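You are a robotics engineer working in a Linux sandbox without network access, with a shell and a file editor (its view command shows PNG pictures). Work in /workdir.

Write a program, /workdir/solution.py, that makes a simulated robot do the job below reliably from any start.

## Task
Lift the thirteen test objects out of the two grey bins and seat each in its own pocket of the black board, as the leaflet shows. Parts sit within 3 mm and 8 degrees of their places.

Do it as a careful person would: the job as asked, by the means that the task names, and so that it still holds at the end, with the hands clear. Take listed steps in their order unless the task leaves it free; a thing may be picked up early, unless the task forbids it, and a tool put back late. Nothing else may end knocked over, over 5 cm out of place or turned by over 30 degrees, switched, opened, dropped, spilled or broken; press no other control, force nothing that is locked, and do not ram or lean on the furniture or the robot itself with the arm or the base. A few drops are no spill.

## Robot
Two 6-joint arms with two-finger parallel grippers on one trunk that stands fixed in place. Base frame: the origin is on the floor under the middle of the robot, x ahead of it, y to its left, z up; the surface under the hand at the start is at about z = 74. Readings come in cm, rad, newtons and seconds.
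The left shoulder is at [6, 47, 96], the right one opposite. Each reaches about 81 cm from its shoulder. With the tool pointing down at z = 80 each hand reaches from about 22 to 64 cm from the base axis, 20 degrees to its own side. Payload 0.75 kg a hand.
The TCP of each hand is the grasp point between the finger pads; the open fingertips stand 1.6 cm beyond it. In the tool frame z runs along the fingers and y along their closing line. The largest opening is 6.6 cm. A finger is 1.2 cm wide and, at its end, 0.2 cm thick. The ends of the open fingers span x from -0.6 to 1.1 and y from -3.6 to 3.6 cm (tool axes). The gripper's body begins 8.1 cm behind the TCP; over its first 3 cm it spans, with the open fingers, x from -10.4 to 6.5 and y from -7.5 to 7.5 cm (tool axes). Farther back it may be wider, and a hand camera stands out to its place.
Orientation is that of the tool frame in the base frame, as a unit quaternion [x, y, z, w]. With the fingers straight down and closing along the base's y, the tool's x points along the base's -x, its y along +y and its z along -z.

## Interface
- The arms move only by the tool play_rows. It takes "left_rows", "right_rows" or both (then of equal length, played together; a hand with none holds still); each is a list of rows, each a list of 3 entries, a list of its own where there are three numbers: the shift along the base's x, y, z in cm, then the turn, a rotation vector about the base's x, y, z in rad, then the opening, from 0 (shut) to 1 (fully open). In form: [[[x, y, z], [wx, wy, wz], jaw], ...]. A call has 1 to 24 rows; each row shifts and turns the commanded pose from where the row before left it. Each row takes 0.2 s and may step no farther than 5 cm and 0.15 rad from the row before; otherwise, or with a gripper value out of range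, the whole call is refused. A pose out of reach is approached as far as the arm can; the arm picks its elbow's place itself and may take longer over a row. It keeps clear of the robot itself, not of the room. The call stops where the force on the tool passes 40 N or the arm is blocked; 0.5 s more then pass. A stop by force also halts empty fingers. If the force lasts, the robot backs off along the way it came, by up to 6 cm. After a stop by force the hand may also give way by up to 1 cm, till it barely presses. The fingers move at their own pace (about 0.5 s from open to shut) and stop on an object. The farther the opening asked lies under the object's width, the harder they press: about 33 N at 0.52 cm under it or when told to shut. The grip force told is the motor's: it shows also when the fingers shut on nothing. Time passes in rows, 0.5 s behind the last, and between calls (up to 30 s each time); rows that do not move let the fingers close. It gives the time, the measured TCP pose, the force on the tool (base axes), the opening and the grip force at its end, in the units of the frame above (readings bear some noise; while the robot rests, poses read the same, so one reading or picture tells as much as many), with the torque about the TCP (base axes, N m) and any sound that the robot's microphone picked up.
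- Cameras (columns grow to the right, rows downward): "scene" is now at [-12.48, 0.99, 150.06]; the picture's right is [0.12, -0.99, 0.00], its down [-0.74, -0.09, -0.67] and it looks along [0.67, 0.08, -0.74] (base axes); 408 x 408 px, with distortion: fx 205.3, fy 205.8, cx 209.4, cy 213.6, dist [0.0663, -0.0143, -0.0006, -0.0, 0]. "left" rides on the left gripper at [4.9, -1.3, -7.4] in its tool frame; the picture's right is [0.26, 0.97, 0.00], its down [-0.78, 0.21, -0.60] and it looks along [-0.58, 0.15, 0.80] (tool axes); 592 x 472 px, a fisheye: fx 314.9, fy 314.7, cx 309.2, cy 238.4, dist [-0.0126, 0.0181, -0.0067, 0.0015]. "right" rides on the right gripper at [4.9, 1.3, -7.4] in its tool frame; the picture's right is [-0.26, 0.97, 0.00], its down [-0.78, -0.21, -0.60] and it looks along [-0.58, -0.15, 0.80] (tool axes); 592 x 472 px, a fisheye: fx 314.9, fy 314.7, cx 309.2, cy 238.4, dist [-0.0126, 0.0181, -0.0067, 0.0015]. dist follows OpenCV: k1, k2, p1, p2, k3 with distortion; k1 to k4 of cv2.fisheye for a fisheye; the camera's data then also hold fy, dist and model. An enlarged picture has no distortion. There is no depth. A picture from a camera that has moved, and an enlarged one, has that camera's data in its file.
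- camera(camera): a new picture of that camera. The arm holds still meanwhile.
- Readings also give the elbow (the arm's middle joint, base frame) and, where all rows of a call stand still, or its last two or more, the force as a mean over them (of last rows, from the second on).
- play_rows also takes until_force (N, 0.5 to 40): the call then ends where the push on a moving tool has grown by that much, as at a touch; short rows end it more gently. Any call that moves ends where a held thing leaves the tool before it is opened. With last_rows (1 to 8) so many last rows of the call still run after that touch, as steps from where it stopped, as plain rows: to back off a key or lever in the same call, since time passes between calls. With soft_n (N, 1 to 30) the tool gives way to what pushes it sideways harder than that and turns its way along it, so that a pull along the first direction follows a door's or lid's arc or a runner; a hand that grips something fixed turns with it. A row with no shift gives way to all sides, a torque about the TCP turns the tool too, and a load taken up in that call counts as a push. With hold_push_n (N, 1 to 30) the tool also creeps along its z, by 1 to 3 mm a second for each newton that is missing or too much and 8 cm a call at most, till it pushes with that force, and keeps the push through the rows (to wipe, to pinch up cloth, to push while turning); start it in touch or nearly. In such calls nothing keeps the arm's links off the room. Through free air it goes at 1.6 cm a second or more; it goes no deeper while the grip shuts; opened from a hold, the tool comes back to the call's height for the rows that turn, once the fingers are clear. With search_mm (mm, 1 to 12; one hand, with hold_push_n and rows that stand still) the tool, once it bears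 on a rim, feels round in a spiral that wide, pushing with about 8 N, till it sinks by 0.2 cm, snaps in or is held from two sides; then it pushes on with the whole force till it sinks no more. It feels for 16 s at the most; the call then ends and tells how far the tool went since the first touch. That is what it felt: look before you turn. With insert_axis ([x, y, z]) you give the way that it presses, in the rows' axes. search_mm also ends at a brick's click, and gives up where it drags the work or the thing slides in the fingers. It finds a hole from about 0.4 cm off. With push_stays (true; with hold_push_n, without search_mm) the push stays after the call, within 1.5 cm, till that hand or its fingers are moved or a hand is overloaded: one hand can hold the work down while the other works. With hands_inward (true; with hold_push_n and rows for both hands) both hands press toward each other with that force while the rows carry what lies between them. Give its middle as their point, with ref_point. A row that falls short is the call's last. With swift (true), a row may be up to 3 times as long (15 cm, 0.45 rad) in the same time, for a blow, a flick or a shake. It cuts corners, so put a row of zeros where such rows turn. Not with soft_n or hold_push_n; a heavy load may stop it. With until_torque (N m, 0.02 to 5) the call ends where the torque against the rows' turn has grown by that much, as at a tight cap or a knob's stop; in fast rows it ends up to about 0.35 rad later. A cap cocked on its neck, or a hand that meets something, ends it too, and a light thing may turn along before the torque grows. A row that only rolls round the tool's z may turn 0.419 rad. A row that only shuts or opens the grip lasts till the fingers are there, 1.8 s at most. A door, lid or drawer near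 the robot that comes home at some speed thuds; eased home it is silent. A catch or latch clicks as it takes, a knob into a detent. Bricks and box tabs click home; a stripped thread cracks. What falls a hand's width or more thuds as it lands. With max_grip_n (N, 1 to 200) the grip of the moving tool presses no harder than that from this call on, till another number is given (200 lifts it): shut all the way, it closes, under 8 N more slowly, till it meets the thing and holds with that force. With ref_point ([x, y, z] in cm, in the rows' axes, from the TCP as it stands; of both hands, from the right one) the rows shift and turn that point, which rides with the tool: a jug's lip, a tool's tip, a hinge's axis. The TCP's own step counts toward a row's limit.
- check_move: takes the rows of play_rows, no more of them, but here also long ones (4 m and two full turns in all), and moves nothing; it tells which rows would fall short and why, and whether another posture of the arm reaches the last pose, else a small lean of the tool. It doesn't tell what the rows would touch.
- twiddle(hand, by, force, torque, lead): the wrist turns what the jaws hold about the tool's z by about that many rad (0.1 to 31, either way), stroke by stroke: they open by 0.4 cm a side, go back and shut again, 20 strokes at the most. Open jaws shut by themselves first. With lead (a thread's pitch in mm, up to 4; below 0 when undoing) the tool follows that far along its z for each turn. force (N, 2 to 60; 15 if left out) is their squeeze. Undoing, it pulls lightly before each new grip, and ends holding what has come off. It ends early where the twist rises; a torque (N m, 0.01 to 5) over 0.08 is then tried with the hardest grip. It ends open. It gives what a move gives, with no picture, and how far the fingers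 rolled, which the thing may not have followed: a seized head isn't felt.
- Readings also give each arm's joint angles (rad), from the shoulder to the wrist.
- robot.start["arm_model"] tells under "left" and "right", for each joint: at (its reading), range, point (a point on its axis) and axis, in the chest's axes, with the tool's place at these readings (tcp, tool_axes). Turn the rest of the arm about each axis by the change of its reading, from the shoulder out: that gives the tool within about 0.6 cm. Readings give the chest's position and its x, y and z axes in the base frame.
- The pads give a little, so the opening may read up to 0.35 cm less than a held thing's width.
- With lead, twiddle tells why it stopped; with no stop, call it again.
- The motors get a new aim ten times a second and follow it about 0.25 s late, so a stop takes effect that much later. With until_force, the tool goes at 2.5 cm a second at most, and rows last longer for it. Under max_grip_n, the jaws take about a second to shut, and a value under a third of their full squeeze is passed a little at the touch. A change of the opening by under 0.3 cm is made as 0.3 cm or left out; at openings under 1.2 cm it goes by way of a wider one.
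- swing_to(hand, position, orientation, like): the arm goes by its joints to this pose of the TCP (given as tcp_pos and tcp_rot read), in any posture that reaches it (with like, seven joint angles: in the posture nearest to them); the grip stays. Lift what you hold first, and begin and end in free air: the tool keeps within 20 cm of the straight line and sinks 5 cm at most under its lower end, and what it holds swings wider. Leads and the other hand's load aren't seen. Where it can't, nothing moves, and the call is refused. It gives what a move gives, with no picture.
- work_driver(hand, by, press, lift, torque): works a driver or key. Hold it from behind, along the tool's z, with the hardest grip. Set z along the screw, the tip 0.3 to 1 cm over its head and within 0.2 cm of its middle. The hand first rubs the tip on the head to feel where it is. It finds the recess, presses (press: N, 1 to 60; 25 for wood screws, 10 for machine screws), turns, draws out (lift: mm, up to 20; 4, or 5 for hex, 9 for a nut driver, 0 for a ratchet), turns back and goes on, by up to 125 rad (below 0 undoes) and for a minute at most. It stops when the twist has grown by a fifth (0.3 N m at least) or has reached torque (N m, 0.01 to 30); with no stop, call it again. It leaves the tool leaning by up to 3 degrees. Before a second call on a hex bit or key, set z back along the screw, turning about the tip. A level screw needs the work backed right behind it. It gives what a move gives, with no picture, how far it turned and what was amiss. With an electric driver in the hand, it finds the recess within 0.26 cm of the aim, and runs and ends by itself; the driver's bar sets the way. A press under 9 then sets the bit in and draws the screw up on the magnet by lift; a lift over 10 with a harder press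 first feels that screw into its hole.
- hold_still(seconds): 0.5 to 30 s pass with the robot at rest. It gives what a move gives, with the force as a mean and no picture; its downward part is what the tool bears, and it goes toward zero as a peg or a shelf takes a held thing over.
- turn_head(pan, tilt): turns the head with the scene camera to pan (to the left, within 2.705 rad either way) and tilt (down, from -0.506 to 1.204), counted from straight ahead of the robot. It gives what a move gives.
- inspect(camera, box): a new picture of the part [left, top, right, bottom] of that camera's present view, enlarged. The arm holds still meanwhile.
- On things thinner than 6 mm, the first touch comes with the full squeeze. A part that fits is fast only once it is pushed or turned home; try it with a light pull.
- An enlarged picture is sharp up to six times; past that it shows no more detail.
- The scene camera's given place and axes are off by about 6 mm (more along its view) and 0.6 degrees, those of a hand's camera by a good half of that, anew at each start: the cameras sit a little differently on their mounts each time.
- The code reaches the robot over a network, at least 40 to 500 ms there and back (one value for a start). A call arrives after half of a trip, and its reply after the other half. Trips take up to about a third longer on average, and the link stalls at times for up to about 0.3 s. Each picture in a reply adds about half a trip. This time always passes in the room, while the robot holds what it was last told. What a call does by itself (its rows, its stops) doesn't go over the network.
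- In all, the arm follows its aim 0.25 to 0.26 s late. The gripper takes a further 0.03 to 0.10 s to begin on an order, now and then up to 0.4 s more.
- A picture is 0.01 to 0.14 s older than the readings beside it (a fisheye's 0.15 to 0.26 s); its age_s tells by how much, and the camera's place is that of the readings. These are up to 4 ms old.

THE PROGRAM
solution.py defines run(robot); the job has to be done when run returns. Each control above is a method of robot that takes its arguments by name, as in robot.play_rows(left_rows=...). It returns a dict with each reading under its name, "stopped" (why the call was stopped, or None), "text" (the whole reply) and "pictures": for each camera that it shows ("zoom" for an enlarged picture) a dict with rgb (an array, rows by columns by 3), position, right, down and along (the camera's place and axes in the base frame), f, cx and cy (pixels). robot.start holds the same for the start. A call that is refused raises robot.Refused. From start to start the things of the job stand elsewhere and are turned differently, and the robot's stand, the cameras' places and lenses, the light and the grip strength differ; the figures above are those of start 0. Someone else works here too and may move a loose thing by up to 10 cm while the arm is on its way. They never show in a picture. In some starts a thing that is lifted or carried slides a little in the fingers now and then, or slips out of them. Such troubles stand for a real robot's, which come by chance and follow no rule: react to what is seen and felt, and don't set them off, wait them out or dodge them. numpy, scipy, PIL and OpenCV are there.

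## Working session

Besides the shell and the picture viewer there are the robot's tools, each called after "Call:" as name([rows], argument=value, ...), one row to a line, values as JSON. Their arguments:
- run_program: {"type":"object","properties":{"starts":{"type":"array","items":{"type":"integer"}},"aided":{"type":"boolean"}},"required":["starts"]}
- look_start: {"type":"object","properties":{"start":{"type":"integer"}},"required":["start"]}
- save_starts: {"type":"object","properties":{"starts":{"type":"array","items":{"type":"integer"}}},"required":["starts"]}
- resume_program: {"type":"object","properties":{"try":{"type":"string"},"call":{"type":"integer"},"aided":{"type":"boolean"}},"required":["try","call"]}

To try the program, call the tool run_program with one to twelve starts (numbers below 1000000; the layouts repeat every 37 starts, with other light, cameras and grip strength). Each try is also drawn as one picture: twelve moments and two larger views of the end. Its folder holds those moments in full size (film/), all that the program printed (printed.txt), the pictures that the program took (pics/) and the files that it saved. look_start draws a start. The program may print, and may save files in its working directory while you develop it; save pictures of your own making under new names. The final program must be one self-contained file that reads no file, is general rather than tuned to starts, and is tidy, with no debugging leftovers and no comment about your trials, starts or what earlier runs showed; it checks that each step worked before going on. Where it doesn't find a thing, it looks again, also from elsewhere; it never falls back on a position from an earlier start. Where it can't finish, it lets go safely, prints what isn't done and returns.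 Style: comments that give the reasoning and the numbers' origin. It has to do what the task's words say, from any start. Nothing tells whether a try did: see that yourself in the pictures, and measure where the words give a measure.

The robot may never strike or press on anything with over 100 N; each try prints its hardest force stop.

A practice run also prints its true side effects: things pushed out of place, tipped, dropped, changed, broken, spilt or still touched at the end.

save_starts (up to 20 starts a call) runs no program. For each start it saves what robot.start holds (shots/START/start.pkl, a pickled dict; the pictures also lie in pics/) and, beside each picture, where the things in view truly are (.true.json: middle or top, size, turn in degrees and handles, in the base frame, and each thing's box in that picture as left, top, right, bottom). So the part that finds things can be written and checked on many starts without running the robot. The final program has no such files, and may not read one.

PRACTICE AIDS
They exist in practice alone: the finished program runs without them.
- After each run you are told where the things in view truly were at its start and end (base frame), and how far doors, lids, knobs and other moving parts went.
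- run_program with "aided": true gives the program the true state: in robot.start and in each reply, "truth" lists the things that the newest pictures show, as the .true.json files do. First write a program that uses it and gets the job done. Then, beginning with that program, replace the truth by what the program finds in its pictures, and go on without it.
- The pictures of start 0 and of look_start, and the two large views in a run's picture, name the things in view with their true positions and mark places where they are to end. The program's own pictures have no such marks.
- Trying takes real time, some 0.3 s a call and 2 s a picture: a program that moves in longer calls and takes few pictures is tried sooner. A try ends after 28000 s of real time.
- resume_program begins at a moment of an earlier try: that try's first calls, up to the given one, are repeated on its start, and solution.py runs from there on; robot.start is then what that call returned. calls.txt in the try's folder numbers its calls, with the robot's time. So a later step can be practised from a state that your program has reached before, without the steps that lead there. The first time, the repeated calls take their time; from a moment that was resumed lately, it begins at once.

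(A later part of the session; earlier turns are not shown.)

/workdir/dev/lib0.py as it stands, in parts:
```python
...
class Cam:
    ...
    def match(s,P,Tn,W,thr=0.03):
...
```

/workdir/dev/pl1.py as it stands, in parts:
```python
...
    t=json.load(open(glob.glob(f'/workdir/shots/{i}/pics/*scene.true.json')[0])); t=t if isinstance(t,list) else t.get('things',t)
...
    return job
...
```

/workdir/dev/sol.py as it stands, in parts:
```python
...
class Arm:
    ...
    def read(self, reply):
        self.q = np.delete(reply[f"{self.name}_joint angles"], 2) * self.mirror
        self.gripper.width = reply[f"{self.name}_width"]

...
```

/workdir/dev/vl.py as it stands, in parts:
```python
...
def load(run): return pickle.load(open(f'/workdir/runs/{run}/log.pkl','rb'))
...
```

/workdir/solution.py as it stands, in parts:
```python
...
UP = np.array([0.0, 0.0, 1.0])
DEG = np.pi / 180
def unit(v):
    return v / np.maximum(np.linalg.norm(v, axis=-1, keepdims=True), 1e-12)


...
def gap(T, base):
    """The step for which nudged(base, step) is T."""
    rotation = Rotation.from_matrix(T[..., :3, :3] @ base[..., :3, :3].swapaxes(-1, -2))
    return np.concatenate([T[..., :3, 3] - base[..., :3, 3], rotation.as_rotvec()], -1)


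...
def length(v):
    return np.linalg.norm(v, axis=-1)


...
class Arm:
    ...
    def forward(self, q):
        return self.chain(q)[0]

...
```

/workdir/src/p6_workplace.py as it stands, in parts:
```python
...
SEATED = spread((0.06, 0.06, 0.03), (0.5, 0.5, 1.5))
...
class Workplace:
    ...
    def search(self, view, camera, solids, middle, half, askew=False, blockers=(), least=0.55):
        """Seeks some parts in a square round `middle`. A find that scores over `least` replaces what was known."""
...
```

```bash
        spots = at_height(grid((half, step), (half, step)) + middle[:2], TABLE_Z)
        for body, outline in [(self.board, self.board.model.outline)] + [(box, box.model.floor) for box in self.bins]:
            spots[inside(outline, moved(inverse(body.T), spots)), 2] = body.T[2, 3]
        sigma = spread(0.4, 8) if askew else spread((0.25, 0.25, 0.03), (0.5, 0.5, 6))
        sought = set(solids)
        # Coloured parts come first; what they explain can't then be taken for a grey one.
        for coloured in (True, False):
            lumps = [*blockers, *[lump for body in self.bodies(sought)[1:] for lump in body.lumps]]
            candidates = [body for solid in solids if solid.coloured == coloured for body in find_part(
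                solid, view, camera, spots, solid.slants() if askew else solid.downs if solid in self.last_seen
                else solid.downs[:1], sigma, lumps)]
            for body in sorted(candidates, key=lambda body: -body.score):
                solid, position = body.model, body.T[:3, 3]
                taken = [part.T[:3, 3] for part in self.bodies(sought)[3:]]
                taken += [spot for other, spot in self.mirages if other is solid and not blockers]
                if body.score > least and solid in sought and all(length(position - spot) > 1.4 for spot in taken):
                    self.parts[solid] = placed(solid, body.T, ASKEW if askew else LEVEL)
                    sought.discard(solid)
        return not sought

    # The scene camera.

    def zoom(self, point, half):
        """An enlarged picture that takes in `half` cm to either side of a point."""
        middle = self.wide.pixels(self.scene.T, np.array(point, float))
        size = max(half * self.wide.f[0] / (self.scene.T[:3, 2] @ (point - self.scene.T[:3, 3])), self.wide.size[0] / 12)
        left, top = np.clip(middle - size, 0, self.wide.size - 2 * size)
        box = [int(round(side)) for side in (left, top, left + 2 * size, top + 2 * size)]
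        return View(self.robot.inspect(camera="scene", box=box)["pictures"]["zoom"])

    def survey(self):
        """Finds the board, the bins and the parts. The board's measured pose anchors all other poses."""
        for pan in (0, 0.25, -0.25):
            self.robot.turn_head(pan=pan, tilt=0.85)
            self.wide = View(self.robot.camera(camera="scene")["pictures"]["scene"])
            self.scene = Body(None, self.wide.given, spread(0.8, 0.6))
            found = find_board(self.zoom(np.array([55, 50 * pan, Board.TOP_Z]), 38), self.scene, Board())
            if found.support > 0.6:
                break
        else:
            raise Trouble("the board isn't in sight")
        # The board is level and of known height, so what the fit says otherwise is the camera's error.
        level = flat_pose(*found.T[:2, 3], Board.TOP_Z, np.arctan2(found.T[1, 0], found.T[0, 0]))
        self.scene.T = level @ inverse(found.T) @ self.scene.T
        board = Body(found.model, level, spread((1, 1, 0), (0, 0, 1)))
        bins = [Body(Bin(), level @ pose(t=(x, 0, Bin.FLOOR_Z - Board.TOP_Z)), spread((1, 1, 0), (0, 0, 1)))
                for x in (-Bin.OFFSET, Bin.OFFSET)]
        views = [self.zoom(body.T[:3, 3], 20) for body in (board, *bins)]
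        fit(views, self.scene, [board, *bins], looseness=0.3)
        self.board, *self.bins = (Body(body.model, body.T) for body in (board, *bins))
        self.seated = board.model.filled
        for view, box in zip(views[1:], self.bins):
            missing = [solid for solid in SOLIDS if solid not in self.parts]
            self.search(self.tint("scene", view, self.scene.T), self.scene.T, missing, box.T[:3, 3], 13)

    # The hand cameras.

    def picture(self, arm):
        return View(self.robot.camera(camera=arm.name)["pictures"][arm.name])

    def fingers(self, arm):
        """The fingers, in the hand camera's frame."""
        return [lump.at(inverse(arm.mount)) for lump in arm.gripper.lumps]

    def calibrate(self, arm):
        """Finds where the camera sits on its mount, from the outlines of the open fingers."""
        view, camera = self.picture(arm), Body(None, arm.mount, spread((0.25, 0.25, 0.35), 0.15))
        shifts = grid((0.7, 0.07), (0.7, 0.07), (0.9, 0.15))
        camera.T = inverse(best_shift(view, camera.T, arm.gripper, np.eye(4), shifts)[1]) @ camera.T
        if fit([view], camera, [Body(arm.gripper, np.eye(4))], looseness=0.3) < 0.5:
            return False
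        arm.mount = camera.T
        return True

    def measure_cargo(self, arm, view):
        """Finds how the part lies in the fingers. It can slide between the pads and swing about them."""
        solid, last, fingers = arm.cargo.model, arm.cargo.T, self.fingers(arm)
        swings = 0 if isinstance(solid, Ball) else 1
        sigma = spread((0.25, 0.08, 0.25), swings * np.array([1.5, 4, 1.5]))

        def fitted(T, looseness):
            body = Body(solid, T, sigma)
            fit([view], Body(None, arm.mount), [body], fingers, looseness)
            return body

        best = fitted(last, 0.5)
        if best.support < max(0.85 * arm.cargo.support, 0.6):
            shifts, blockers = grid((2, 0.09), (0, 1), (2, 0.09)), arm.gripper.lumps
            turns = np.vstack([grid((0, 1), (swings * 48, 4), (0, 1)), grid((swings * 16, 8), (0, 1), (swings * 16, 8))])
            candidates = [best_shift(view, arm.mount, solid, nudged(last, np.r_[0, 0, 0, angles * DEG]), shifts, blockers, 8)
                          for angles in turns]
            rivals = [fitted(T, 0.3) for T in distinct(candidates, 5, 0.4)]
            best = max([best] + rivals, key=lambda body: body.support * min(1, 0.5 + body.shown) + 0.05 * (body is best))
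        arm.cargo = best

    def look(self, arm):
        """Takes a hand picture; learns where the hand truly is, and where the parts in view are."""
        view, blockers = self.picture(arm), self.fingers(arm)
        if arm.cargo:
            self.measure_cargo(arm, view)
            blockers += [lump.at(inverse(arm.mount)) for lump in arm.cargo.lumps]
        camera, bodies = arm.expected_camera(), self.bodies()
        sure = camera.prior.diagonal()[3:].max() < (1.2 * DEG) ** 2

        def fitted(T, looseness):
            camera.T = T
            for body in bodies:
                body.T = body.expected
            return fit([view], camera, bodies, blockers, looseness)

        if not sure or fitted(camera.expected, 1.0) < 0.4:
            unmoved = Body(None, camera.expected, camera.prior)
            starts = (T for reach in (3.5, 8) for T in aim_camera(view, unmoved, bodies, blockers, reach))
            # Where little is in view, the expected pose is worth more than a poor match elsewhere.
            if not any(fitted(T, 0.7) > 0.55 for T in starts):
                fitted(camera.expected, 0.5)
                if not sure:
                    camera.T, camera.covariance = camera.expected, camera.prior
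                    for body in bodies:
                        body.support = 0.0
        arm.learn(camera)
        for solid, part in self.parts.items():
            part.T = part.expected = part.T if part.support > 0.45 and solid not in self.seated else part.expected
        return self.tint(arm.name, view, camera.T)

    def hand_search(self, arm, view, solids, middle, **options):
        blockers = [lump.at(arm.tool) for lump in arm.gripper.lumps]
        return self.search(view, arm.tool @ arm.mount, solids, middle, 12, blockers=blockers, **options)
EOF
rm src/p6_job.py; cat > src/p7_job.py <<'EOF'
# ----------------------------------------------------------------------------------------------
# The job.
# ----------------------------------------------------------------------------------------------

ROWS = [SOLIDS[:4], SOLIDS[4:9], SOLIDS[9:]]  # the leaflet's steps


class Job(Workplace):
    def __init__(self, robot):
        super().__init__(robot)
        self.grips = {}

    # Getting ready.

    @staticmethod
    def hanging(heading=0.0, lean=0.0):
        """The turn of a hand that hangs down with its camera toward the robot, and leans out by `lean`."""
        return about(2, heading) @ about(1, -lean) @ np.diag([-1.0, 1, -1])

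    def rest_pose(self, arm):
        """Beside the robot: clear of the other arm and of the scene camera's view."""
        return pose(self.hanging(), (24, 54 * arm.side, 102))

    def park(self, arm):
        if length(gap(self.rest_pose(arm), arm.tool)[:3]) > 5:
            arm.travel(self.rest_pose(arm), self.terrain())

    def make_way(self, arm):
        self.park(self.arms[arm is self.arms[0]])

    def prepare(self):
        for arm in self.arms:
            arm.swing(self.rest_pose(arm))
        self.survey()
        for arm in self.arms[::-1]:
            calibrated, good_looks = self.calibrate(arm), 0
            self.make_way(arm)
            # Till its errors are known a hand stays high, where they only seem to turn the picture.
            for x, y, z, lean, heading in ((-13, 24, 18, 0, 0), (-8, 16, 11, 25, -35), (-16, 12, 14, 15, -20),
                                           (-10, 20, 12, 20, -50), (-14, 6, 12, 30, -30)):
                R = self.hanging(heading * arm.side * DEG, lean * DEG)
                arm.travel(pose(R, self.board.T[:3, 3] + (x, y * arm.side, z)), self.terrain())
                calibrated = calibrated or self.calibrate(arm)
                self.look(arm)
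                good_looks += self.board.support > 0.6
                if good_looks == 2:
                    break
            else:
                raise Trouble(f"the {arm.name} camera can't tell where it is")

    # Finding what has gone missing.

    def peer(self, point):
        """Brings a hand camera to where it sees `point` from 22 cm, just ahead of the fingertips."""
        options = []
        for arm in self.arms:
            heading = np.arctan2(*(point - arm.shoulder)[1::-1])
            tools = pose(self.hanging(heading, np.arange(0, 51, 10) * DEG), point) @ pose(t=(3, 0, -14))
            options += zip(posture_cost(arm, tools), [arm] * len(tools), tools)
        cost, arm, tool = min(options, key=lambda option: option[0])
        if cost < HOPELESS:
            self.make_way(arm)
            arm.jaw = 1.0
            arm.travel(tool, self.terrain())
            return arm, self.look(arm)
        return None, None

    def find(self, solid):
        """Seeks a part near where it was, then all over the table, and last of all lying askew."""
        middle = self.board.T[:3, 3]
        near = self.last_seen.setdefault(solid, middle)
        tiles = sorted(middle + np.c_[grid((22, 22), (46, 23)), np.zeros(15)] - (3, 0, 0), key=lambda tile: length(tile - near))

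        def by_hand(point, ways):
            arm, view = self.peer(point)
            return arm and any(self.hand_search(arm, view, [solid], point, askew=askew) for askew in ways)

        def by_scene(point, askew):
            for arm in self.arms:
                self.park(arm)
            view = self.tint("scene", self.zoom(point, 17), self.scene.T)
            return self.search(view, self.scene.T, [solid], point, 13, askew, least=0.55 + 0.1 * askew)

        return (by_hand(near, (False, True)) or any(by_scene(tile, False) for tile in tiles)
                or any(by_hand(body.T[:3, 3], (False, True)) for body in (self.board, *self.bins))
                or any(by_scene(tile, True) for tile in tiles))

    # Planning.

    def plans(self, solid):
        """Ever more thorough plans for a part, made only as they are asked for."""
        terrain, seat, seats = self.terrain([solid]), self.seat(solid), {}
        for arm in self.arms:
            # A part is let go 0.3 cm over its pocket's floor. At the end of its reach an arm gains by
            # leaning the part back; with its near edge in the pocket it then tips home.
            foot, axis = seat[:3, 3] - UP * solid.height / 2, unit(np.cross(UP, arm.shoulder - seat[:3, 3]))
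            seats[arm] = [(pose(turn(axis * lean * DEG), foot + UP * (0.3 + 0.04 * lean)) @ shifted(seat, -foot), cost)
                          for lean, cost in ((0, 0), (4, 5), (8, 12), (12, 24))]
        for thorough, downs in ((False, solid.downs[:1]), (True, solid.downs[:1]), (True, solid.downs)):
            if (solid, thorough) not in self.grips:
                self.grips[solid, thorough] = Grips.of(solid, thorough)
            yield Plan(self.grips[solid, thorough], self.arms, terrain, seats, self.stops(solid, downs))

    def free_spots(self, solid):
        """Spots on the table 8.5 cm before the board, where both arms reach."""
        spots = [np.array([self.board.T[0, 3] - 19, y]) for y in (-14, 0, 14)]
        return [spot for spot in spots if all(length(part.T[:2, 3] - spot) > 7 for part in self.bodies([solid])[3:])]

    def stops(self, solid, downs):
        stops = [(solid.resting(down, *spot, TABLE_Z, yaw), 12 * isinstance(solid, Ball) + 2 * (down[2] > -1))
                 for spot in self.free_spots(solid) for down in downs for yaw in solid.yaws(down, 15 * DEG)]
        if isinstance(solid, Ball):
            # The ball might roll off the table; the spool's pocket holds it about as deep as its own.
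            nest = next(other for other in SOLIDS if other.name == "wooden spool")
            if nest not in self.seated:
                stops.append((pose(t=np.r_[self.seat(nest)[:2, 3], self.seat(solid)[2, 3] + 0.1]), 0))
        return stops

    @staticmethod
    def choose(plans, ask):
        """The first plan whose answer isn't awkward, or else the best, with that answer."""
        answers = []
        for plan in plans:
            answers.append((plan, ask(plan)))
            if answers[-1][1][0] < AWKWARD:
                break
        return min(answers, key=lambda answer: answer[1][0])

    @staticmethod
    def hand_cost(arm, tool, opening, terrain):
        return posture_cost(arm, tool[None])[0] + terrain.cost(moved(tool, arm.gripper.points(opening)))

    # Taking a part.

    def check_parts(self, arm, solid):
        """Looks ahead, and seeks anew the parts that don't show as expected, since someone may have moved them."""
        view = self.look(arm)
        for other, part in list(self.parts.items()):
            near = other not in self.seated and length(part.T[:3, 3] - arm.tool[:3, 3]) < 16
            if near and part.shown > 0.3 and part.support < (0.6 if other is solid else 0.25):
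                self.last_seen[other] = part.T[:3, 3]
                found = self.hand_search(arm, view, [other], part.T[:3, 3], least=max(0.55, part.support + 0.1))
                if other is solid and not found and part.support < 0.35:
                    self.mirages.append((solid, part.T[:3, 3]))
                    self.lose(solid, part.T[:3, 3])
                    raise Trouble(f"the {solid.name} isn't where it was")

    def pick(self, solid):
        """Takes a part up. Returns the arm and the plan, or nothing if the part turns out to be seated."""
        planned = self.parts[solid].T
        plan, (cost, arm, g, tool) = self.choose(self.plans(solid), lambda plan: plan.first_grip(planned))
        if cost >= HOPELESS:
            raise Impossible(f"no grip takes the {solid.name} to its pocket")
        grip, opening, terrain = inverse(planned) @ tool, plan.grips.openings[g], self.terrain()
        allowed = self.hand_cost(arm, tool, opening, plan.terrain) + 20
        self.make_way(arm)
        arm.rise(terrain)
        arm.jaw = opening / Gripper.FULL
        # The first look is from back along the fingers, which keeps the part in the picture.
        arm.travel(tool @ pose(t=(0, 0, -4)), terrain)
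        if length(planned[:3, 3] - self.seat(solid)[:3, 3]) < 0.6 and self.check_seat(arm, solid):
            return None
        for height in (terrain.lift(tool[None], arm.points())[0] - 0.8, 1.0, 0):
            self.check_parts(arm, solid)
            now = solid.like(self.parts[solid].T, planned)
            if (length(gap(now, planned) * [1, 1, 1, 4, 4, 4]) > 1.5
                    or self.hand_cost(arm, now @ grip, opening, self.terrain([solid])) > allowed):
                raise Trouble(f"the grip planned for the {solid.name} no longer suits")
            arm.line_to(shifted(now @ grip, UP * height))
        if length(gap(arm.tool, now @ grip)[:3]) > 0.25:
            arm.line_to(now @ grip, touching=True)
        arm.set_jaw(0)
        # The pads give, so the opening reads up to 0.35 cm less than the part's width.
        if not -0.7 < arm.gripper.width - plan.grips.widths[g] < 0.4:
            arm.set_jaw(opening)
            raise Trouble(f"the fingers didn't close on the {solid.name} as expected")
        # Closing centres the part and squares it with the pads.
        held, off = inverse(plan.grips.tools[g]), (inverse(arm.tool) @ now - inverse(grip))[:3, 3]
        arm.cargo = Body(solid, shifted(held, off * [1, 0, 1]))
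        del self.parts[solid]
        plan.terrain = self.terrain()
        arm.rise(plan.terrain)
        self.look(arm)
        return arm, plan

    # Putting it down.

    def put(self, arm, plans):
        """Takes the part to its pocket or to a stop, and plans anew whenever it has slid too far in the fingers."""
        solid, plans = arm.cargo.model, list(itertools.islice(plans, 1))
        for _ in range(4):
            plan, (cost, place, tool) = self.choose(itertools.chain(plans, self.plans(solid)), lambda plan: plan.destination(arm))
            if cost >= HOPELESS:
                break
            plans, aim = [plan], tool @ arm.cargo.T
            allowed = self.hand_cost(arm, tool, arm.gripper.width + 2 * RELEASE, plan.terrain) + 20
            arm.travel(tool, plan.terrain)
            self.look(arm)
            if arm.cargo.support < 0.3:
                break
            if self.lower(arm, aim, plan.terrain, allowed):
                self.let_go(arm, placed(solid, solid.like(place, aim), LEVEL))
                if length(place[:2, 3] - self.seat(solid)[:2, 3]) < 2:
                    self.check_seat(arm, solid)
                return
        self.set_aside(arm)

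    def miss(self, arm, place):
        """How far the part's foot is from its place: the worst of its corners sideways, and upward."""
        solid, now = arm.cargo.model, arm.tool @ arm.cargo.T
        wanted = moved(solid.like(place, now), solid.hull.corners)
        off = (moved(now, solid.hull.corners) - wanted)[wanted[:, 2] < wanted[:, 2].min() + 1.0]
        return length(off[:, :2]).max(), off[:, 2].max()

    def lower(self, arm, place, terrain, allowed):
        """Lowers the part to its place, looking after each move. Returns whether it got there."""
        solid = arm.cargo.model
        depth = terrain.intrusion(moved(place, solid.hull.corners))[0] - Terrain.MARGINS[0, 1]
        in_pocket, start = depth > 0.3, arm.tool

        def move(height, touching=False):
            tool = solid.like(place, start @ arm.cargo.T) @ inverse(arm.cargo.T)
            if self.hand_cost(arm, tool, arm.gripper.width + 2 * RELEASE, terrain) > allowed:
                return False
            arm.line_to(shifted(tool, UP * height), 1.2 if height > depth + 0.5 else 0.4, touching)
            if in_pocket or not touching:
                self.look(arm)
            return True

        if not in_pocket:
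            return move(0.7) and move(0.05, touching=True)
        for _ in range(3):
            # Play and chamfer take in a foot that is 0.22 cm off, and the way down adds about 0.1 cm.
            for height in (1.0, 0.3, 0.25, 0.2, 0.2):
                if not move(depth + height):
                    return False
                if height < 1 and self.miss(arm, place)[0] < 0.13:
                    break
            if not move(0, touching=True):
                return False
            if self.miss(arm, place)[1] < depth - 0.4:
                return True
        return False

    def let_go(self, arm, part):
        self.parts[part.model], arm.cargo = part, None
        arm.set_jaw(arm.gripper.width + 2 * RELEASE + 0.2)
        arm.rise(self.terrain())

    def set_aside(self, arm):
        """Sets a part that has no place to go on the table just as it is held, to be found and taken anew."""
        solid, terrain = arm.cargo.model, self.terrain()
        spot = min(self.free_spots(solid) or [arm.tool[:2, 3]], key=lambda spot: length(spot - arm.shoulder[:2]))
        heading = np.arctan2(*(spot - arm.shoulder[:2])[::-1])
        tools = pose(self.hanging(heading, np.arange(0, 61, 5) * DEG), np.r_[spot, TABLE_Z]) @ pose(t=-arm.cargo.T[:3, 3])
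        tools = shifted(tools, np.outer(terrain.intrusion(moved(tools, arm.points()))[:, 0], UP))
        heights = (tools @ arm.cargo.T)[:, 2, 3]  # the lower its middle, the less it can topple
        tool = tools[np.argmin(posture_cost(arm, tools) + 10 * heights)]
        arm.travel(tool, terrain)
        arm.line_to(tool, 0.6, touching=True)
        self.let_go(arm, placed(solid, arm.tool @ arm.cargo.T, ASKEW))
        self.lose(solid, spot)

    # Checking.

    def sits(self, view, camera, solid, blockers=()):
        """Fits a part from home up to perched on its pocket's rim. Returns the best fit and whether it is home."""
        seat = solid.like(self.seat(solid), self.parts[solid].T)
        fits = [placed(solid, shifted(seat, UP * z), spread((0.15, 0.15, 0.25), 4)) for z in (0, 0.4, 0.8, 1.2)]
        rim = Convex(np.vstack([at_height(self.board.model.outline, z) for z in (-0.25, -2)])).at(self.board.T)
        lumps = [rim, *[lump for body in self.bodies([solid])[3:] for lump in body.lumps]]
        for part in fits:
            fit([view], Body(None, camera), [part], [*blockers, *[lump.at(inverse(camera)) for lump in lumps]], 0.5, 4)
        best = max(fits, key=lambda part: part.support + 0.05 * (part is fits[0]))
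        off = gap(solid.like(best.T, seat), seat)
        # The task allows 3 mm and 8 degrees; the rest is left for the error of the fit.
        return best, best.support > 0.4 and length(off[:3]) < 0.24 and length(off[3:]) < 6 * DEG

    def check_seat(self, arm, solid):
        """Tells from a hand picture whether the part is home; if not, notes how it lies."""
        seat = solid.like(self.seat(solid), self.parts[solid].T)
        self.parts[solid] = placed(solid, seat, ASKEW)
        view = self.look(arm)
        best, home = self.sits(view, arm.tool @ arm.mount, solid, self.fingers(arm))
        if home:
            self.parts[solid] = placed(solid, seat, SEATED)
            self.seated.add(solid)
        elif best.support > 0.55:
            self.parts[solid] = placed(solid, best.T, ASKEW)
        else:
            self.lose(solid, seat[:3, 3])
            raise Trouble(f"the {solid.name} isn't in its pocket")
        return home

    def review(self):
        """Goes over the whole board, by the scene camera and by hand where that leaves a doubt."""
        for arm in self.arms:
            self.park(arm)
        view = self.zoom(self.board.T[:3, 3], 20)
        for solid in [solid for solid in SOLIDS if solid in self.seated]:
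            if not self.sits(view, self.scene.T, solid)[1]:
                self.seated.discard(solid)
                arm, _ = self.peer(self.seat(solid)[:3, 3])
                if arm:
                    self.attempt(self.check_seat, arm, solid)

    # The whole.

    def attempt(self, step, *arguments):
        """Runs a step; after trouble, sorts out what the hands hold. Returns the trouble, if any."""
        try:
            step(*arguments)
        except (Trouble, self.robot.Refused) as trouble:
            for arm in self.arms:
                if arm.cargo:
                    arm.read(self.robot.hold_still(seconds=2))  # time for the fingers to close and a part to settle
                    if arm.gripper.width < 0.5:
                        self.lose(arm.cargo.model, arm.tool[:3, 3])
                        arm.cargo = None
            return trouble

    def advance(self, solid):
        """Brings a part one move nearer to its pocket."""
        for arm in self.arms:
            if arm.cargo:
                return self.put(arm, ())
        if solid not in self.parts and not self.find(solid):
            raise Impossible(f"the {solid.name} can't be found")
        taken = self.pick(solid)
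        if taken:
            self.put(taken[0], [taken[1]])

    def do(self):
        """Fills the board row by row. A part that can't be done gets another turn at the end of its row, and at the end."""
        troubles = {}
        for _ in range(3):
            for solid in (solid for row in ROWS for solid in row * 2):
                for _ in range(8):
                    if solid in self.seated:
                        break
                    troubles[solid] = self.attempt(self.advance, solid)
                    if isinstance(troubles[solid], Impossible):
                        break
            for arm in self.arms:
                if arm.cargo:
                    self.attempt(self.set_aside, arm)
            self.attempt(self.review)
            if len(self.seated) == len(SOLIDS):
                break
        return {solid: troubles.get(solid) for solid in SOLIDS if solid not in self.seated}


def run(robot):
    job = Job(robot)
    trouble = job.attempt(job.prepare)
    undone = {solid: trouble for solid in SOLIDS} if trouble else job.do()
    for arm in job.arms:
        job.attempt(job.park, arm)
    for solid, trouble in undone.items():
        print(f"Not done: the {solid.name} isn't in its pocket" + (f" ({trouble})." if trouble else "."))
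    if not undone:
        print("All thirteen parts are seated.")
EOF
python - <<'EOF'
p='/workdir/src/p4_arm.py'; s=open(p).read()
s=s.replace('''class Arm:
''','''class Impossible(Trouble):
    """Trying again at once won't help."""


class Arm:
''')
open(p,'w').write(s)
p='/workdir/dev/hooks.py'; s=open(p).read()
s=s.replace("off0 = self.offset; bias = self.bias.copy()","off0 = self.offset; bias = self.lags.copy()")
s=s.replace("touching=bool(a and a[0])))","touching=bool(a and a[0]), pace=pace))")
s=s.replace("m = arm.mount; orig(self, arm); _log(\"calibrate\", arm.name,","m = arm.mount; r = orig(self, arm); _log(\"calibrate\", arm.name, r,")
s=s.replace("[Body(arm.gripper, np.eye(4))], [])])[:, :, ::-1])\n","[Body(arm.gripper, np.eye(4))], [])])[:, :, ::-1]); return r\n")
a=s.index('@_wrap(Workplace, "search")'); b=s.index('def _desc')
s=s[:a]+'''@_wrap(Workplace, "search")
def _(orig, self, view, camera, solids, *a, **k):
    had = dict(self.parts); t0 = time.time(); _D.n += 1
    _D.data.append(dict(kind="search", n=_D.n, pic=dict(_D.pic, rgb=cv2.imencode(".png", _D.pic["rgb"])[1]), camera=camera, solids=[s.name for s in solids], args=a, white=view.white, state=_state(self), truth=_D.truth))
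    r = orig(self, view, camera, solids, *a, **k)
    _log(f"search {_D.n} {time.time() - t0:.1f}s for", len(solids) > 1 and len(solids) or solids[0].name, a[2:], k.get("askew", ""), [(s.name[:8], b.T[:3, 3].round(1).tolist(), float(round(b.T[2, 2], 2))) for s, b in self.parts.items() if had.get(s) is not b][:1 if len(solids) > 1 else 9], len(self.parts))
    cv2.imwrite(f"look{_D.n:03d}.jpg", _overlay(view, [(camera, self.bodies(), [])])[:, :, ::-1]); return r
'''+s[b:]
s=s.replace('''_log(f" dest {'seat' if r[1] else 'stop'} cost {r[0]:.1f} {_desc(arm, r[2])}")''','''_log(f" dest {r[1][:3, 3]} tilt {np.degrees(np.arccos(np.clip(r[1][2, 2], -1, 1))):.0f} cost {r[0]:.1f} {_desc(arm, r[2])}")''')
a=s.index('@_wrap(Job, "check_seat")'); b=s.index('_Tinit = ')
s=s[:a]+'''@_wrap(Job, "sits")
def _(orig, self, view, camera, solid, *a):
    r = orig(self, view, camera, solid, *a); tr = _D.truth.get(solid.name); seat = self.seat(solid)
    if not a: _D.data.append(dict(kind="sits", solid=solid.name, pic=dict(_D.pic, rgb=cv2.imencode(".png", _D.pic["rgb"])[1]), camera=camera, state=_state(self)))
    _log(("SEATED" if r[1] else "NOT SEATED") if a else ("review ok" if r[1] else "review DOUBT"), solid.name, f"sup {r[0].support:.2f} off", _six(gap(solid.like(r[0].T, seat), seat)), tr and a and (tr["centre"], tr["yaw"], tr["tilt"]) or ""); return r
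@_wrap(Job, "set_aside")
def _(orig, self, arm):
    _log("SET ASIDE", arm.cargo.model.name); return orig(self, arm)
@_wrap(Job, "attempt")
def _(orig, self, *a):
    r = orig(self, *a)
    if r is not None and not isinstance(r, Trouble): _log("REFUSED", r)
    return r
'''+s[b:]
s=s.replace('rec.update(pic=_D.pic,','rec.update(sup={b.model.name: (b.support, b.shown) for b in self.bodies()}, pic=_D.pic,')
open(p,'w').write(s)
EOF
cat > dev/pl1.py <<'EOF'
from vl import *
import glob,json
class Fake:
    def __init__(s,i): s.start=pickle.load(open(f'/workdir/shots/{i}/start.pkl','rb'))
Y0=[5,5,0,10,5,5,-5,10,5,5,5,-5]
def desc(arm,T):
    q,sp=arm.joints_for(T); return '%s l%3.0f sp%4.1f'%(arm.name[0],np.degrees(np.arcsin(-T[2,0])),sp)
def make(i):
    job=Job(Fake(i))
    t=json.load(open(glob.glob(f'/workdir/shots/{i}/pics/*scene.true.json')[0])); t=t if isinstance(t,list) else t.get('things',t)
    job.parts={BY[x['name']]:placed(BY[x['name']],truth_pose(x),LEVEL) for x in t if x['name'] in BY}
    B=flat_pose(60 if i==10 else 55,Y0[i],75.8,-90*DEG); job.board=Body(Board(),B); job.seated=job.board.model.filled
    job.bins=[Body(Bin(),B@pose(t=(sg*Bin.OFFSET,0,Bin.FLOOR_Z-Board.TOP_Z))) for sg in(-1,1)]
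    return job
def route(job,s):
    txt=''; t0=time.time()
    for k in range(4):
        plan,(c,arm,g,T)=job.choose(job.plans(s),lambda p:p.first_grip(job.parts[s].T))
        if c>=HOPELESS: txt+=' HOPELESS'; break
        arm.cargo=Body(s,inverse(plan.grips.tools[g])); arm.gripper.width=plan.grips.widths[g]
        c2,place,T2=plan.destination(arm); is_seat=length(place[:2,3]-job.seat(s)[:2,3])<2
        txt+=' | %.0f w%.1f g%.0f %s'%(c,plan.grips.widths[g],plan.grips.costs[g],desc(arm,T))+(' -> %.0f %s t%.0f'%(c2,desc(arm,T2),np.degrees(np.arccos(min(abs(place[2,2]),1)))) if is_seat else ' z%.1f'%place[2,2])
        job.parts[s]=placed(s,place,LEVEL); arm.cargo=None
        if is_seat: break
    return '%-8s %.0fs'%(s.name[:8],time.time()-t0)+txt
if __name__=='__main__':
  for i in map(int,sys.argv[1:]):
    job=make(i); print('== layout',i)
    for s in SOLIDS:
        print(route(job,s)); job.parts[s]=Body(s,job.seat(s)); job.seated.add(s)
EOF
./build.sh dev && cd dev && time python pl1.py 10 6
```

```text
== layout 10
oval blo 6s | 16 w2.8 g0 l l  5 sp15.1 z1.0 | 11 w4.6 g3 r l 55 sp 4.3 -> 5 r l 55 sp 0.6 t0
triangle 17s | 47 w3.9 g0 r l 10 sp12.6 z1.0 | 43 w3.9 g3 l l 45 sp 3.2 -> 38 l l 57 sp-0.1 t12
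small sk 0s | 5 w2.7 g0 l l 45 sp 4.8 -> 2 l l 45 sp 1.1 t0
cross bl 1s | 6 w4.4 g0 r l 15 sp 3.2 z1.0 | 2 w4.4 g0 l l 40 sp 7.2 -> 1 l l 40 sp 2.1 t0
test bar 0s | 4 w4.8 g0 r l 30 sp 1.4 -> 1 r l 30 sp 1.8 t0
wooden b 0s | 4 w4.2 g0 l l  5 sp 9.7 -> 4 l l 45 sp 0.6 t0
t-shaped 2s | 7 w3.2 g0 l l  5 sp 7.7 z1.0 | 3 w4.4 g0 l l 45 sp 3.7 -> 2 l l 45 sp 1.4 t0
wooden s 1s | 4 w3.4 g0 r l 15 sp 3.6 z1.0 | 0 w3.4 g0 l l 20 sp 8.1 -> 0 l l 20 sp 2.6 t0
test cub 1s | 8 w3.2 g0 r l 40 sp 1.5 z1.0 | 0 w3.2 g0 l l 10 sp 4.0 -> 0 l l 10 sp 2.2 t0
rubber s 0s | 1 w1.4 g0 r l 20 sp11.3 -> 1 r l 20 sp 1.6 t0
hexagon  0s | 1 w3.5 g0 l l 25 sp17.8 -> 0 l l 25 sp 2.8 t0
half-rou 2s | 5 w2.3 g0 l l 25 sp 2.2 z1.0 | 0 w2.3 g0 l l 15 sp11.3 -> 0 l l 15 sp 2.3 t0
steel cy 1s | 0 w2.0 g0 l l 15 sp 5.4 -> 0 l l 15 sp 7.7 t0
== layout 6
oval blo 3s | 6 w2.8 g0 l l -5 sp 6.4 z1.0 | 2 w4.8 g1 r l 25 sp11.0 -> 0 r l 25 sp 3.0 t0
triangle 0s | 2 w3.9 g0 r l 30 sp 3.7 -> 1 r l 30 sp 1.9 t0
small sk 0s | 7 w2.7 g0 l l 50 sp 6.2 -> 5 l l 50 sp 0.4 t0
cross bl 2s | 9 w4.4 g0 r l 15 sp 6.9 z1.0 | 5 w4.4 g0 l l 50 sp 3.5 -> 3 l l 50 sp 0.8 t0
test bar 0s | 0 w2.1 g0 r l -0 sp16.4 -> 0 r l -0 sp 3.5 t0
wooden b 0s | 10 w4.2 g0 l l  5 sp13.0 z1.0 | 3 w4.2 g0 r l 35 sp 1.9 -> 0 r l 10 sp 2.6 t0
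t-shaped 2s | 5 w3.2 g0 l l -0 sp 8.7 z1.0 | 1 w4.4 g0 r l 25 sp11.0 -> 1 r l 25 sp 1.6 t0
wooden s 0s | 1 w3.4 g0 r l 35 sp20.6 -> 0 r l 35 sp 2.3 t0
test cub 1s | 4 w3.2 g0 r l -0 sp 9.1 z1.0 | 0 w3.2 g0 l l 15 sp 8.5 -> 0 l l 15 sp 2.0 t0
rubber s 0s | 0 w1.4 g0 r l-10 sp 4.9 -> 0 r l-10 sp 5.2 t0
hexagon  0s | 4 w3.5 g0 l l 40 sp 8.3 -> 1 l l 40 sp 1.7 t0
half-rou 0s | 1 w2.3 g0 l l 25 sp 4.2 -> 1 l l 25 sp 1.9 t0
steel cy 1s | 0 w2.0 g0 l l  5 sp18.0 -> 0 l l  5 sp 2.5 t0
real	0m43.749s
user	0m40.833s
sys	0m2.939s
```

```bash
cd /workdir
cat > dev/sm.py <<'EOF'
"""short summary of a run: python dev/sm.py RUN"""
import sys,re,pickle,glob,numpy as np
np.set_printoptions(linewidth=200,suppress=True,precision=2)
for a in sys.argv[1:]:
  for run in sorted(glob.glob(f'/workdir/runs/{a}*')):
    L=open(run+'/log.txt').read().splitlines(); print('==',run.split('/')[-1],L[-1][:70])
    out=[]; cur=None
    for l in L:
        t=l[14:]
        if re.match(r'(TROUBLE|REFUSED|SET ASIDE|NOT SEATED|review DOUBT|  !!|Traceback)',t) or (t.startswith('search') and not re.search(r'for \d',t)): out.append('\n  '+l[:170]+'\n')
        if t.startswith('PICK'): cur=t.split()[1]+t.split()[2][:1]; downs=0
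        if t.startswith('  miss'): misses=globals().setdefault('M',[]); M.append(t.split()[1])
        if t.startswith('SEATED'): out.append(f"{cur[:4]}({len(globals().get('M',[]))} s{t.split(' sup ')[1][1:4]}) "); M=[]
    print(''.join(out).replace('\n\n','\n'))
    if any('Traceback' in l for l in L): print('\n'.join(L[-9:-1]))
EOF
```

```text
(no output)
```

Call:
run_program(starts=[0], aided=true)

```text
start 0: the program ran to its end; ended at 1428 s after 526 calls; force stops 0; side effects: none; picture: runs/013_start0/film.png
truly, at the start (base frame, cm): cross block middle [62.7, -32.3, 76.0], turned 93.0 degrees; small skittle middle [45.6, 45.3, 77.6], turned 164.0 degrees; triangle block middle [64.1, -21.2, 76.0], turned 180.0 degrees; oval block middle [53.4, 43.7, 75.9], turned -172.0 degrees; test cube middle [56.1, -35.3, 76.0], turned 142.0 degrees; wooden spool middle [48.5, -28.6, 76.6], turned 90.0 degrees; t-shaped block middle [62.2, 35.2, 76.0], turned -95.0 degrees; wooden ball middle [49.0, 37.3, 76.5], turned -70.0 degrees; test bar middle [57.0, -19.5, 75.9], turned 9.0 degrees; steel cylinder middle [55.8, 29.9, 76.8], turned -102.0 degrees; half-round block middle [49.0, 28.0, 76.0], turned 168.0 degrees; hexagon block middle [62.2, 45.6, 76.1], turned 20.0 degrees; rubber slab middle [52.6, -23.7, 75.8], turned -7.0 degrees
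truly, at the end (base frame, cm): cross block middle [62.1, 15.5, 76.2], turned -90.0 degrees; small skittle middle [62.0, 8.5, 77.8], turned -126.0 degrees; triangle block middle [61.6, 1.0, 76.2], turned 150.0 degrees; oval block middle [61.9, -5.5, 76.1], turned 91.0 degrees; test cube middle [55.0, 19.1, 76.2], turned 0.0 degrees; wooden spool middle [55.0, 11.9, 76.8], turned -141.0 degrees; t-shaped block middle [54.2, 4.9, 76.2], turned -89.0 degrees; wooden ball middle [55.1, -2.0, 76.7], turned -66.0 degrees; test bar middle [55.0, -9.0, 76.1], turned -90.0 degrees; steel cylinder middle [48.0, 15.5, 77.0], turned -63.0 degrees; half-round block middle [48.1, 8.6, 76.2], turned -90.0 degrees; hexagon block middle [48.0, 1.6, 76.3], turned -90.0 degrees; rubber slab middle [47.9, -5.5, 76.0], turned 90.0 degrees
All thirteen parts are seated.
```

```bash
cd /workdir; python dev/sm.py 013
```

```text
== 013_start0 [ 526 1427.3] END real 1588s in calls 1007s
oval(2 s.96) tria(3 s.93) smal(4 s.85) cros(2 s.88) test(8 s.00) wood(2 s.91) t-sh(2 s.91) wood(2 s.85) test(2 s.89) 
  [ 385  923.4] search 136 13.2s for rubber slab () False [('rubber s', [42.8, 4.9, 76.5], -0.0)] 13
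  [ 390  961.4] search 138 29.4s for rubber slab ()  [] 13
  [ 390  961.4] TROUBLE the rubber slab isn't where it was
  [ 395 1010.5] search 140 12.7s for rubber slab () False [] 12
  [ 395 1010.5] search 141 180.8s for rubber slab () True [('rubber s', [45.7, -4.4, 78.3], 0.6)] 13
  [ 395 1010.5] TROUBLE no grip takes the rubber slab to its pocket
hexa(3 s.90) half(3 s.92) stee(2 s.84) 
  [ 470 1213.2] search 172 23.7s for rubber slab ()  [] 13
  [ 470 1213.2] TROUBLE the rubber slab isn't where it was
  [ 475 1256.5] search 174 14.4s for rubber slab () False [] 12
  [ 475 1256.5] search 175 191.2s for rubber slab () True [] 12
  [ 478 1296.7] search 176 2.7s for rubber slab (False,)  [] 12
  [ 479 1296.7] search 177 3.0s for rubber slab (False,)  [('rubber s', [52.0, -22.6, 75.1], 0.01)] 13
  [ 484 1320.6] TROUBLE the grip planned for the rubber slab no longer suits
  [ 489 1336.3] TROUBLE the grip planned for the rubber slab no longer suits
  [ 496 1355.9] TROUBLE the grip planned for the rubber slab no longer suits
rubb(4 s.96) 
```

View /workdir/runs/013_start0/film.png

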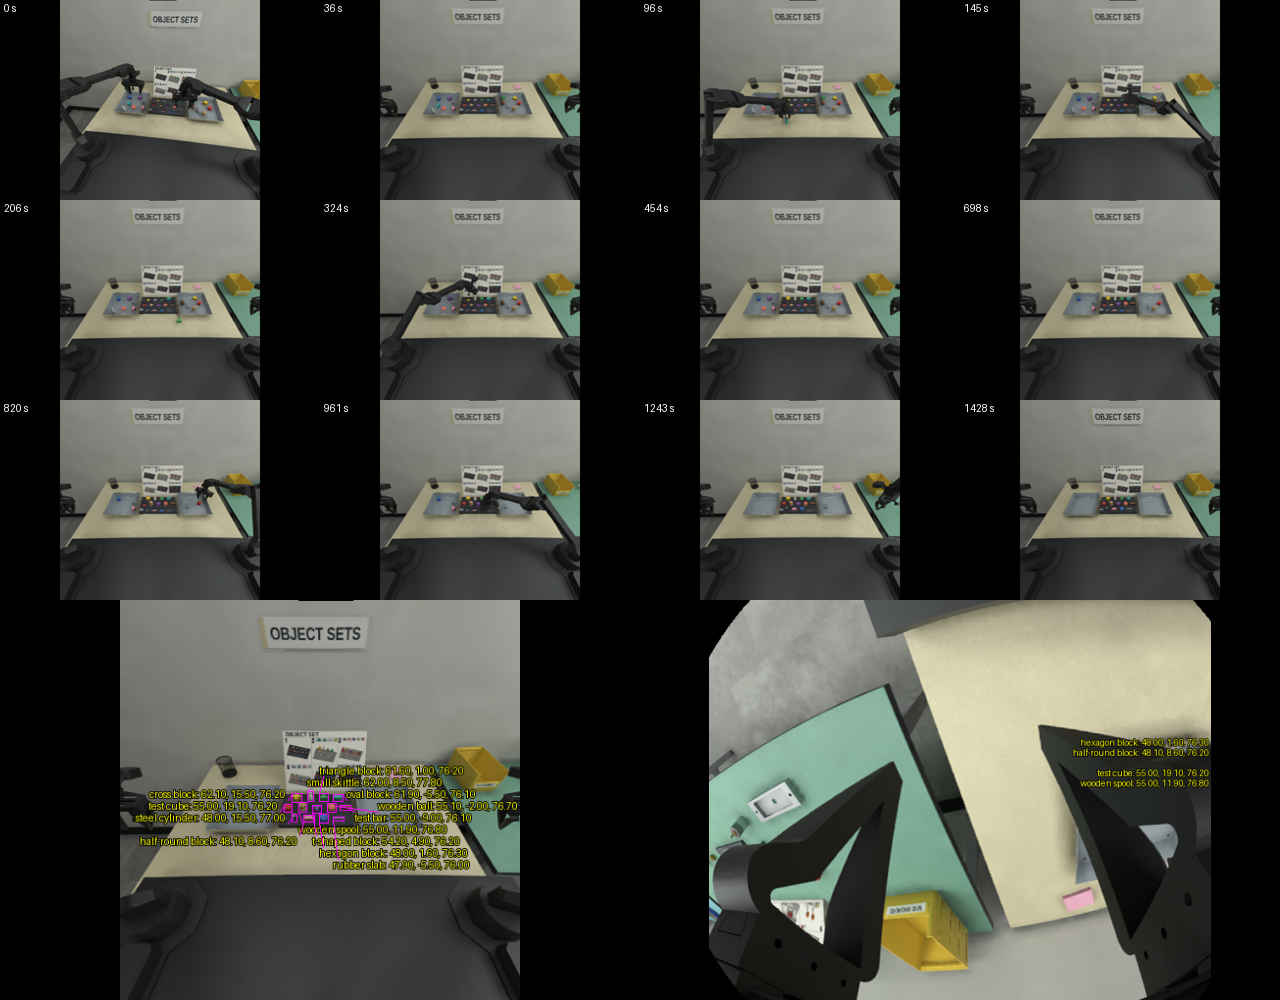

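```bash
cd /workdir && cp solution.py dev/solution_013.py; cat > dev/mv.py <<'EOF'
from vl import *
import glob
np.set_printoptions(precision=1)
class R: start=pickle.load(open('/workdir/shots/0/start.pkl','rb'))
arms={n:Arm(R,n) for n in('left','right')}
for a in sys.argv[1:]:
  for run in sorted(glob.glob(f'/workdir/runs/{a}*')):
    D=[d for d in pickle.load(open(run+'/data.pkl','rb')) if d['kind']=='move']; G={}
    for d in D:
        arm=arms[d['arm']]; T=arm.forward(d['goal']); by=gap(T,arm.forward(d['q0']))[:3]; e=gap(arm.forward(d['q']),T)
        r=unit(np.r_[(T[:3,3]-arm.shoulder)[:2],0]); e=np.r_[e[:3]@r,e[:3]@np.cross(UP,r),e[2],length(e[3:])/DEG/10]*10
        k='travel' if d['pace']>2 else 'touch' if d['touching'] else 'small' if length(by)<.5 else 'up' if by[2]>0 else 'down'
        G.setdefault(k,[]).append(np.r_[e,(d['q']-d['goal'])*1000])
    for k,v in G.items(): v=np.array(v); print(k,len(v),'mean',v.mean(0)[:4],'sd',v.std(0)[:4],'max',np.abs(v).max(0)[:4],'dq sd',v.std(0)[4:])
    for n in arms: print(n,[d['bias'] for d in D if d['arm']==n][-1].T.round(2).tolist())
EOF
cd dev; python mv.py 013; grep -n "PICK rubber" ../runs/013_start0/log.txt | head -3; awk '/PICK test bar/,/SEATED test bar/' ../runs/013_start0/log.txt | cut -c14-175 | tail -32 | grep -v "^ *look" | cut -c1-150
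```

```text
travel 68 mean [0.2 0.  0.  0.3] sd [0.9 0.9 1.  0.1] max [3.3 2.6 3.4 0.6] dq sd [3.  2.8 4.5 3.5 4.4 5. ]
down 85 mean [-0.2 -0.1 -0.1  0.3] sd [0.9 0.8 1.3 0.1] max [1.9 2.6 5.5 0.6] dq sd [1.6 2.6 4.3 4.1 3.8 4.8]
up 43 mean [ 0.  -0.  -0.2  0.3] sd [1.  1.  1.7 0.2] max [2.  2.6 5.3 0.8] dq sd [2.  3.  4.9 3.7 4.2 4.2]
touch 21 mean [-0.2 -0.1 -0.4  0.3] sd [0.8 0.9 1.1 0.1] max [1.8 1.6 2.6 0.6] dq sd [1.4 2.4 4.4 3.  5.5 4. ]
small 20 mean [-0.4  0.  -0.3  0.3] sd [0.6 0.8 1.1 0.1] max [1.7 1.8 2.9 0.5] dq sd [1.4 3.7 6.4 4.5 5.  3.6]
left [[-0.42, 3.5, -1.2, -0.18, 1.37, 1.04], [0.0, 0.5, 0.26, 1.44, 0.61, 0.0], [2.86, 2.96, 1.56, 2.02, 2.63, 2.01]]
right [[0.31, 1.74, -0.63, 0.55, 0.58, 3.84], [0.0, 0.49, 0.25, 0.97, 0.38, 0.0], [3.12, 3.03, 1.78, 1.46, 1.43, 2.18]]
409:[ 385  923.4] PICK rubber slab cost 1000.1 w 1.4 right at [42.81  6.84 76.28] lean -84 q [ 1.1   1.22  0.94 -0.64  2.33 -0.59] spare -28.8
410:[ 385  923.4] PICK rubber slab cost 29.3 w 1.4 right at [42.88  3.2  77.55] lean -25 q [0.83 1.05 0.86 0.41 0.94 2.24] spare 2.5
421:[ 395 1010.5] PICK rubber slab cost 1000.1 w 1.4 right at [45.16 -5.99 79.3 ] lean -37 q [0.7  0.7  1.73 1.91 0.3  0.31] spare 15.2
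   move r by [ 0.35  1.29 -1.58] err [-0.04  0.1  -0.07  0.03 -0.09  0.23] dq [ 2  3 -2  0 -1 -3] F [-8.4, -10.8, 2.3] w 3.58
   move r by [ 0.04 -0.07 -1.13] err [ 0.02 -0.01  0.04  0.18 -0.2   0.01] dq [ 0 -2  5  0 -7 -2] F [-0.5, 0.1, 4.0] w 3.58
   move r by [-0.    0.04 -1.02] err [-0.04  0.04  0.18  0.12  0.11  0.01] dq [ 0 -3  0  4  3 -2] F [-5.3, -6.7, 4.8] w 3.58
   jaw r 0.00 -> 1.98 grip 33.0
   move r by [-0.02  0.01  1.52] err [ 0.21 -0.07 -0.08  0.19  0.06 -0.47] dq [-4  2  0  3 -5  2] F [2.3, 3.4, -8.2] w 1.98
  dest [54.04 -9.74 76.43] tilt 0 cost 0.2 right at [54.03 -9.85 78.32] lean 21 q [ 0.55  1.05  0.82  0.37  1.08 -1.14] spare 2.3
   move r by [18.76 -9.87  1.92] err [-0.07 -0.   -0.1  -0.03 -0.03  0.17] dq [ 1 -1  6  0 -4 -4] F [-2.9, -2.6, 2.9] w 1.98
   move r by [ 0.05  0.09 -0.47] err [-0.09 -0.07 -0.1  -0.19  0.02 -0.01] dq [ 1 -3  9 -2 -4  0] F [-20.4, -11.9, 3.5] w 1.98
   move r by [ 0.11  0.1  -0.65] err [-0.06 -0.05 -0.13 -0.12  0.16  0.07] dq [ 0  1  1  0  1 -1] F [-21.4, -12.9, 2.4] w 1.98
   miss 0.15 up 1.02 [-0.09 -0.14  0.98  0.86 -0.04  0.07]
   move r by [0.09 0.17 0.13] err [-0.05 -0.13 -0.01 -0.04  0.13 -0.24] dq [-1 -6 11  1 -4  1] F [-20.9, -13.2, 2.6] w 1.98
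   miss 0.15 up 1.08 [-0.09 -0.12  1.08 -0.01  0.24 -0.1 ]
   move r by [ 0.08  0.12 -0.01] err [-0.11 -0.13 -0.11 -0.06  0.35 -0.15] dq [-2 -3  9  2 -1  0] F [-18.9, -12.4, 2.0] w 1.98
   miss 0.16 up 0.99 [-0.11 -0.1   0.98  0.13  0.27 -0.12]
   move r by [0.11 0.1  0.09] err [-0.06  0.02  0.04  0.22  0.21 -0.08] dq [-1 -2  4  6  0 -1] F [-7.8, -5.2, 2.2] w 1.98
   miss 0.10 up 1.07 [-0.06 -0.07  1.06 -0.05  0.25 -0.09]
   move r by [ 0.06  0.06 -1.07] err [-0.05 -0.17 -0.14 -0.13  0.27 -0.24] dq [-2 -2  8  0 -2  2] F [-17.3, -11.5, 3.1] w 1.98
   miss 0.18 up -0.04 [-0.07 -0.16 -0.05  0.2   0.11 -0.18]
   jaw r 3.08 -> 3.08 grip 0.0
   move r by [-0.02  0.01  3.44] err [ 0.03  0.17  0.13  0.03 -0.38  0.13] dq [ 3  0 -4 -3 -2  1] F [16.9, 9.7, -5.6] w 3.08
 SEATED test bar sup 1.00 off [-0.01 -0.   -0.05  0.32 -0.4  -0.08] ([55.0, -9.0, 76.1], -90.0, 0)
```

```bash
cd /workdir && grep -n "look 13[45] \|look 137 " runs/013_start0/log.txt | cut -c1-200; grep -o "rub[0-9]*" runs/013_start0/log.txt | grep "[0-9]" | tr '\n' ' '; python -c "
import cv2,numpy as np
a=[cv2.resize(cv2.imread(f'runs/013_start0/look{n:03d}.jpg'),None,fx=.85,fy=.85,interpolation=cv2.INTER_AREA) for n in (135,136,141,178)]
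cv2.imwrite('dev/a.png',np.vstack([np.hstack(a[:2]),np.hstack(a[2:])]))"
```

```text
404:[ 383  918.1]   look 134 l jump [ 0.    0.01 -0.03 -0.    0.19  0.02]  | bin68 hex79 hal85 ste83 cro85 t-s78 spo73 cub69 | 0.2s
407:[ 385  923.4]   look 135 l jump [ 0.04  0.03  0.05 -0.29 -0.19 -0.12]  | boa70 bin69 bin60 ova90 tri92 sma78 cro73 bal99 t-s84 spo84 cub84 | 0.2s
413:[ 390  961.4]   look 137 r jump [-0.04 -0.01 -0.06 -0.44 -0.09  0.1 ]  | boa88 t-s89 rub27 | 0.2s
rub27 rub51 rub56 rub63 rub45 rub21 rub52 rub75 rub33 rub39 rub38 rub41 rub43 rub31 rub31 rub79 rub74 rub74 rub75 rub77 rub83 rub87 rub67 rub81 rub83 rub96 
```

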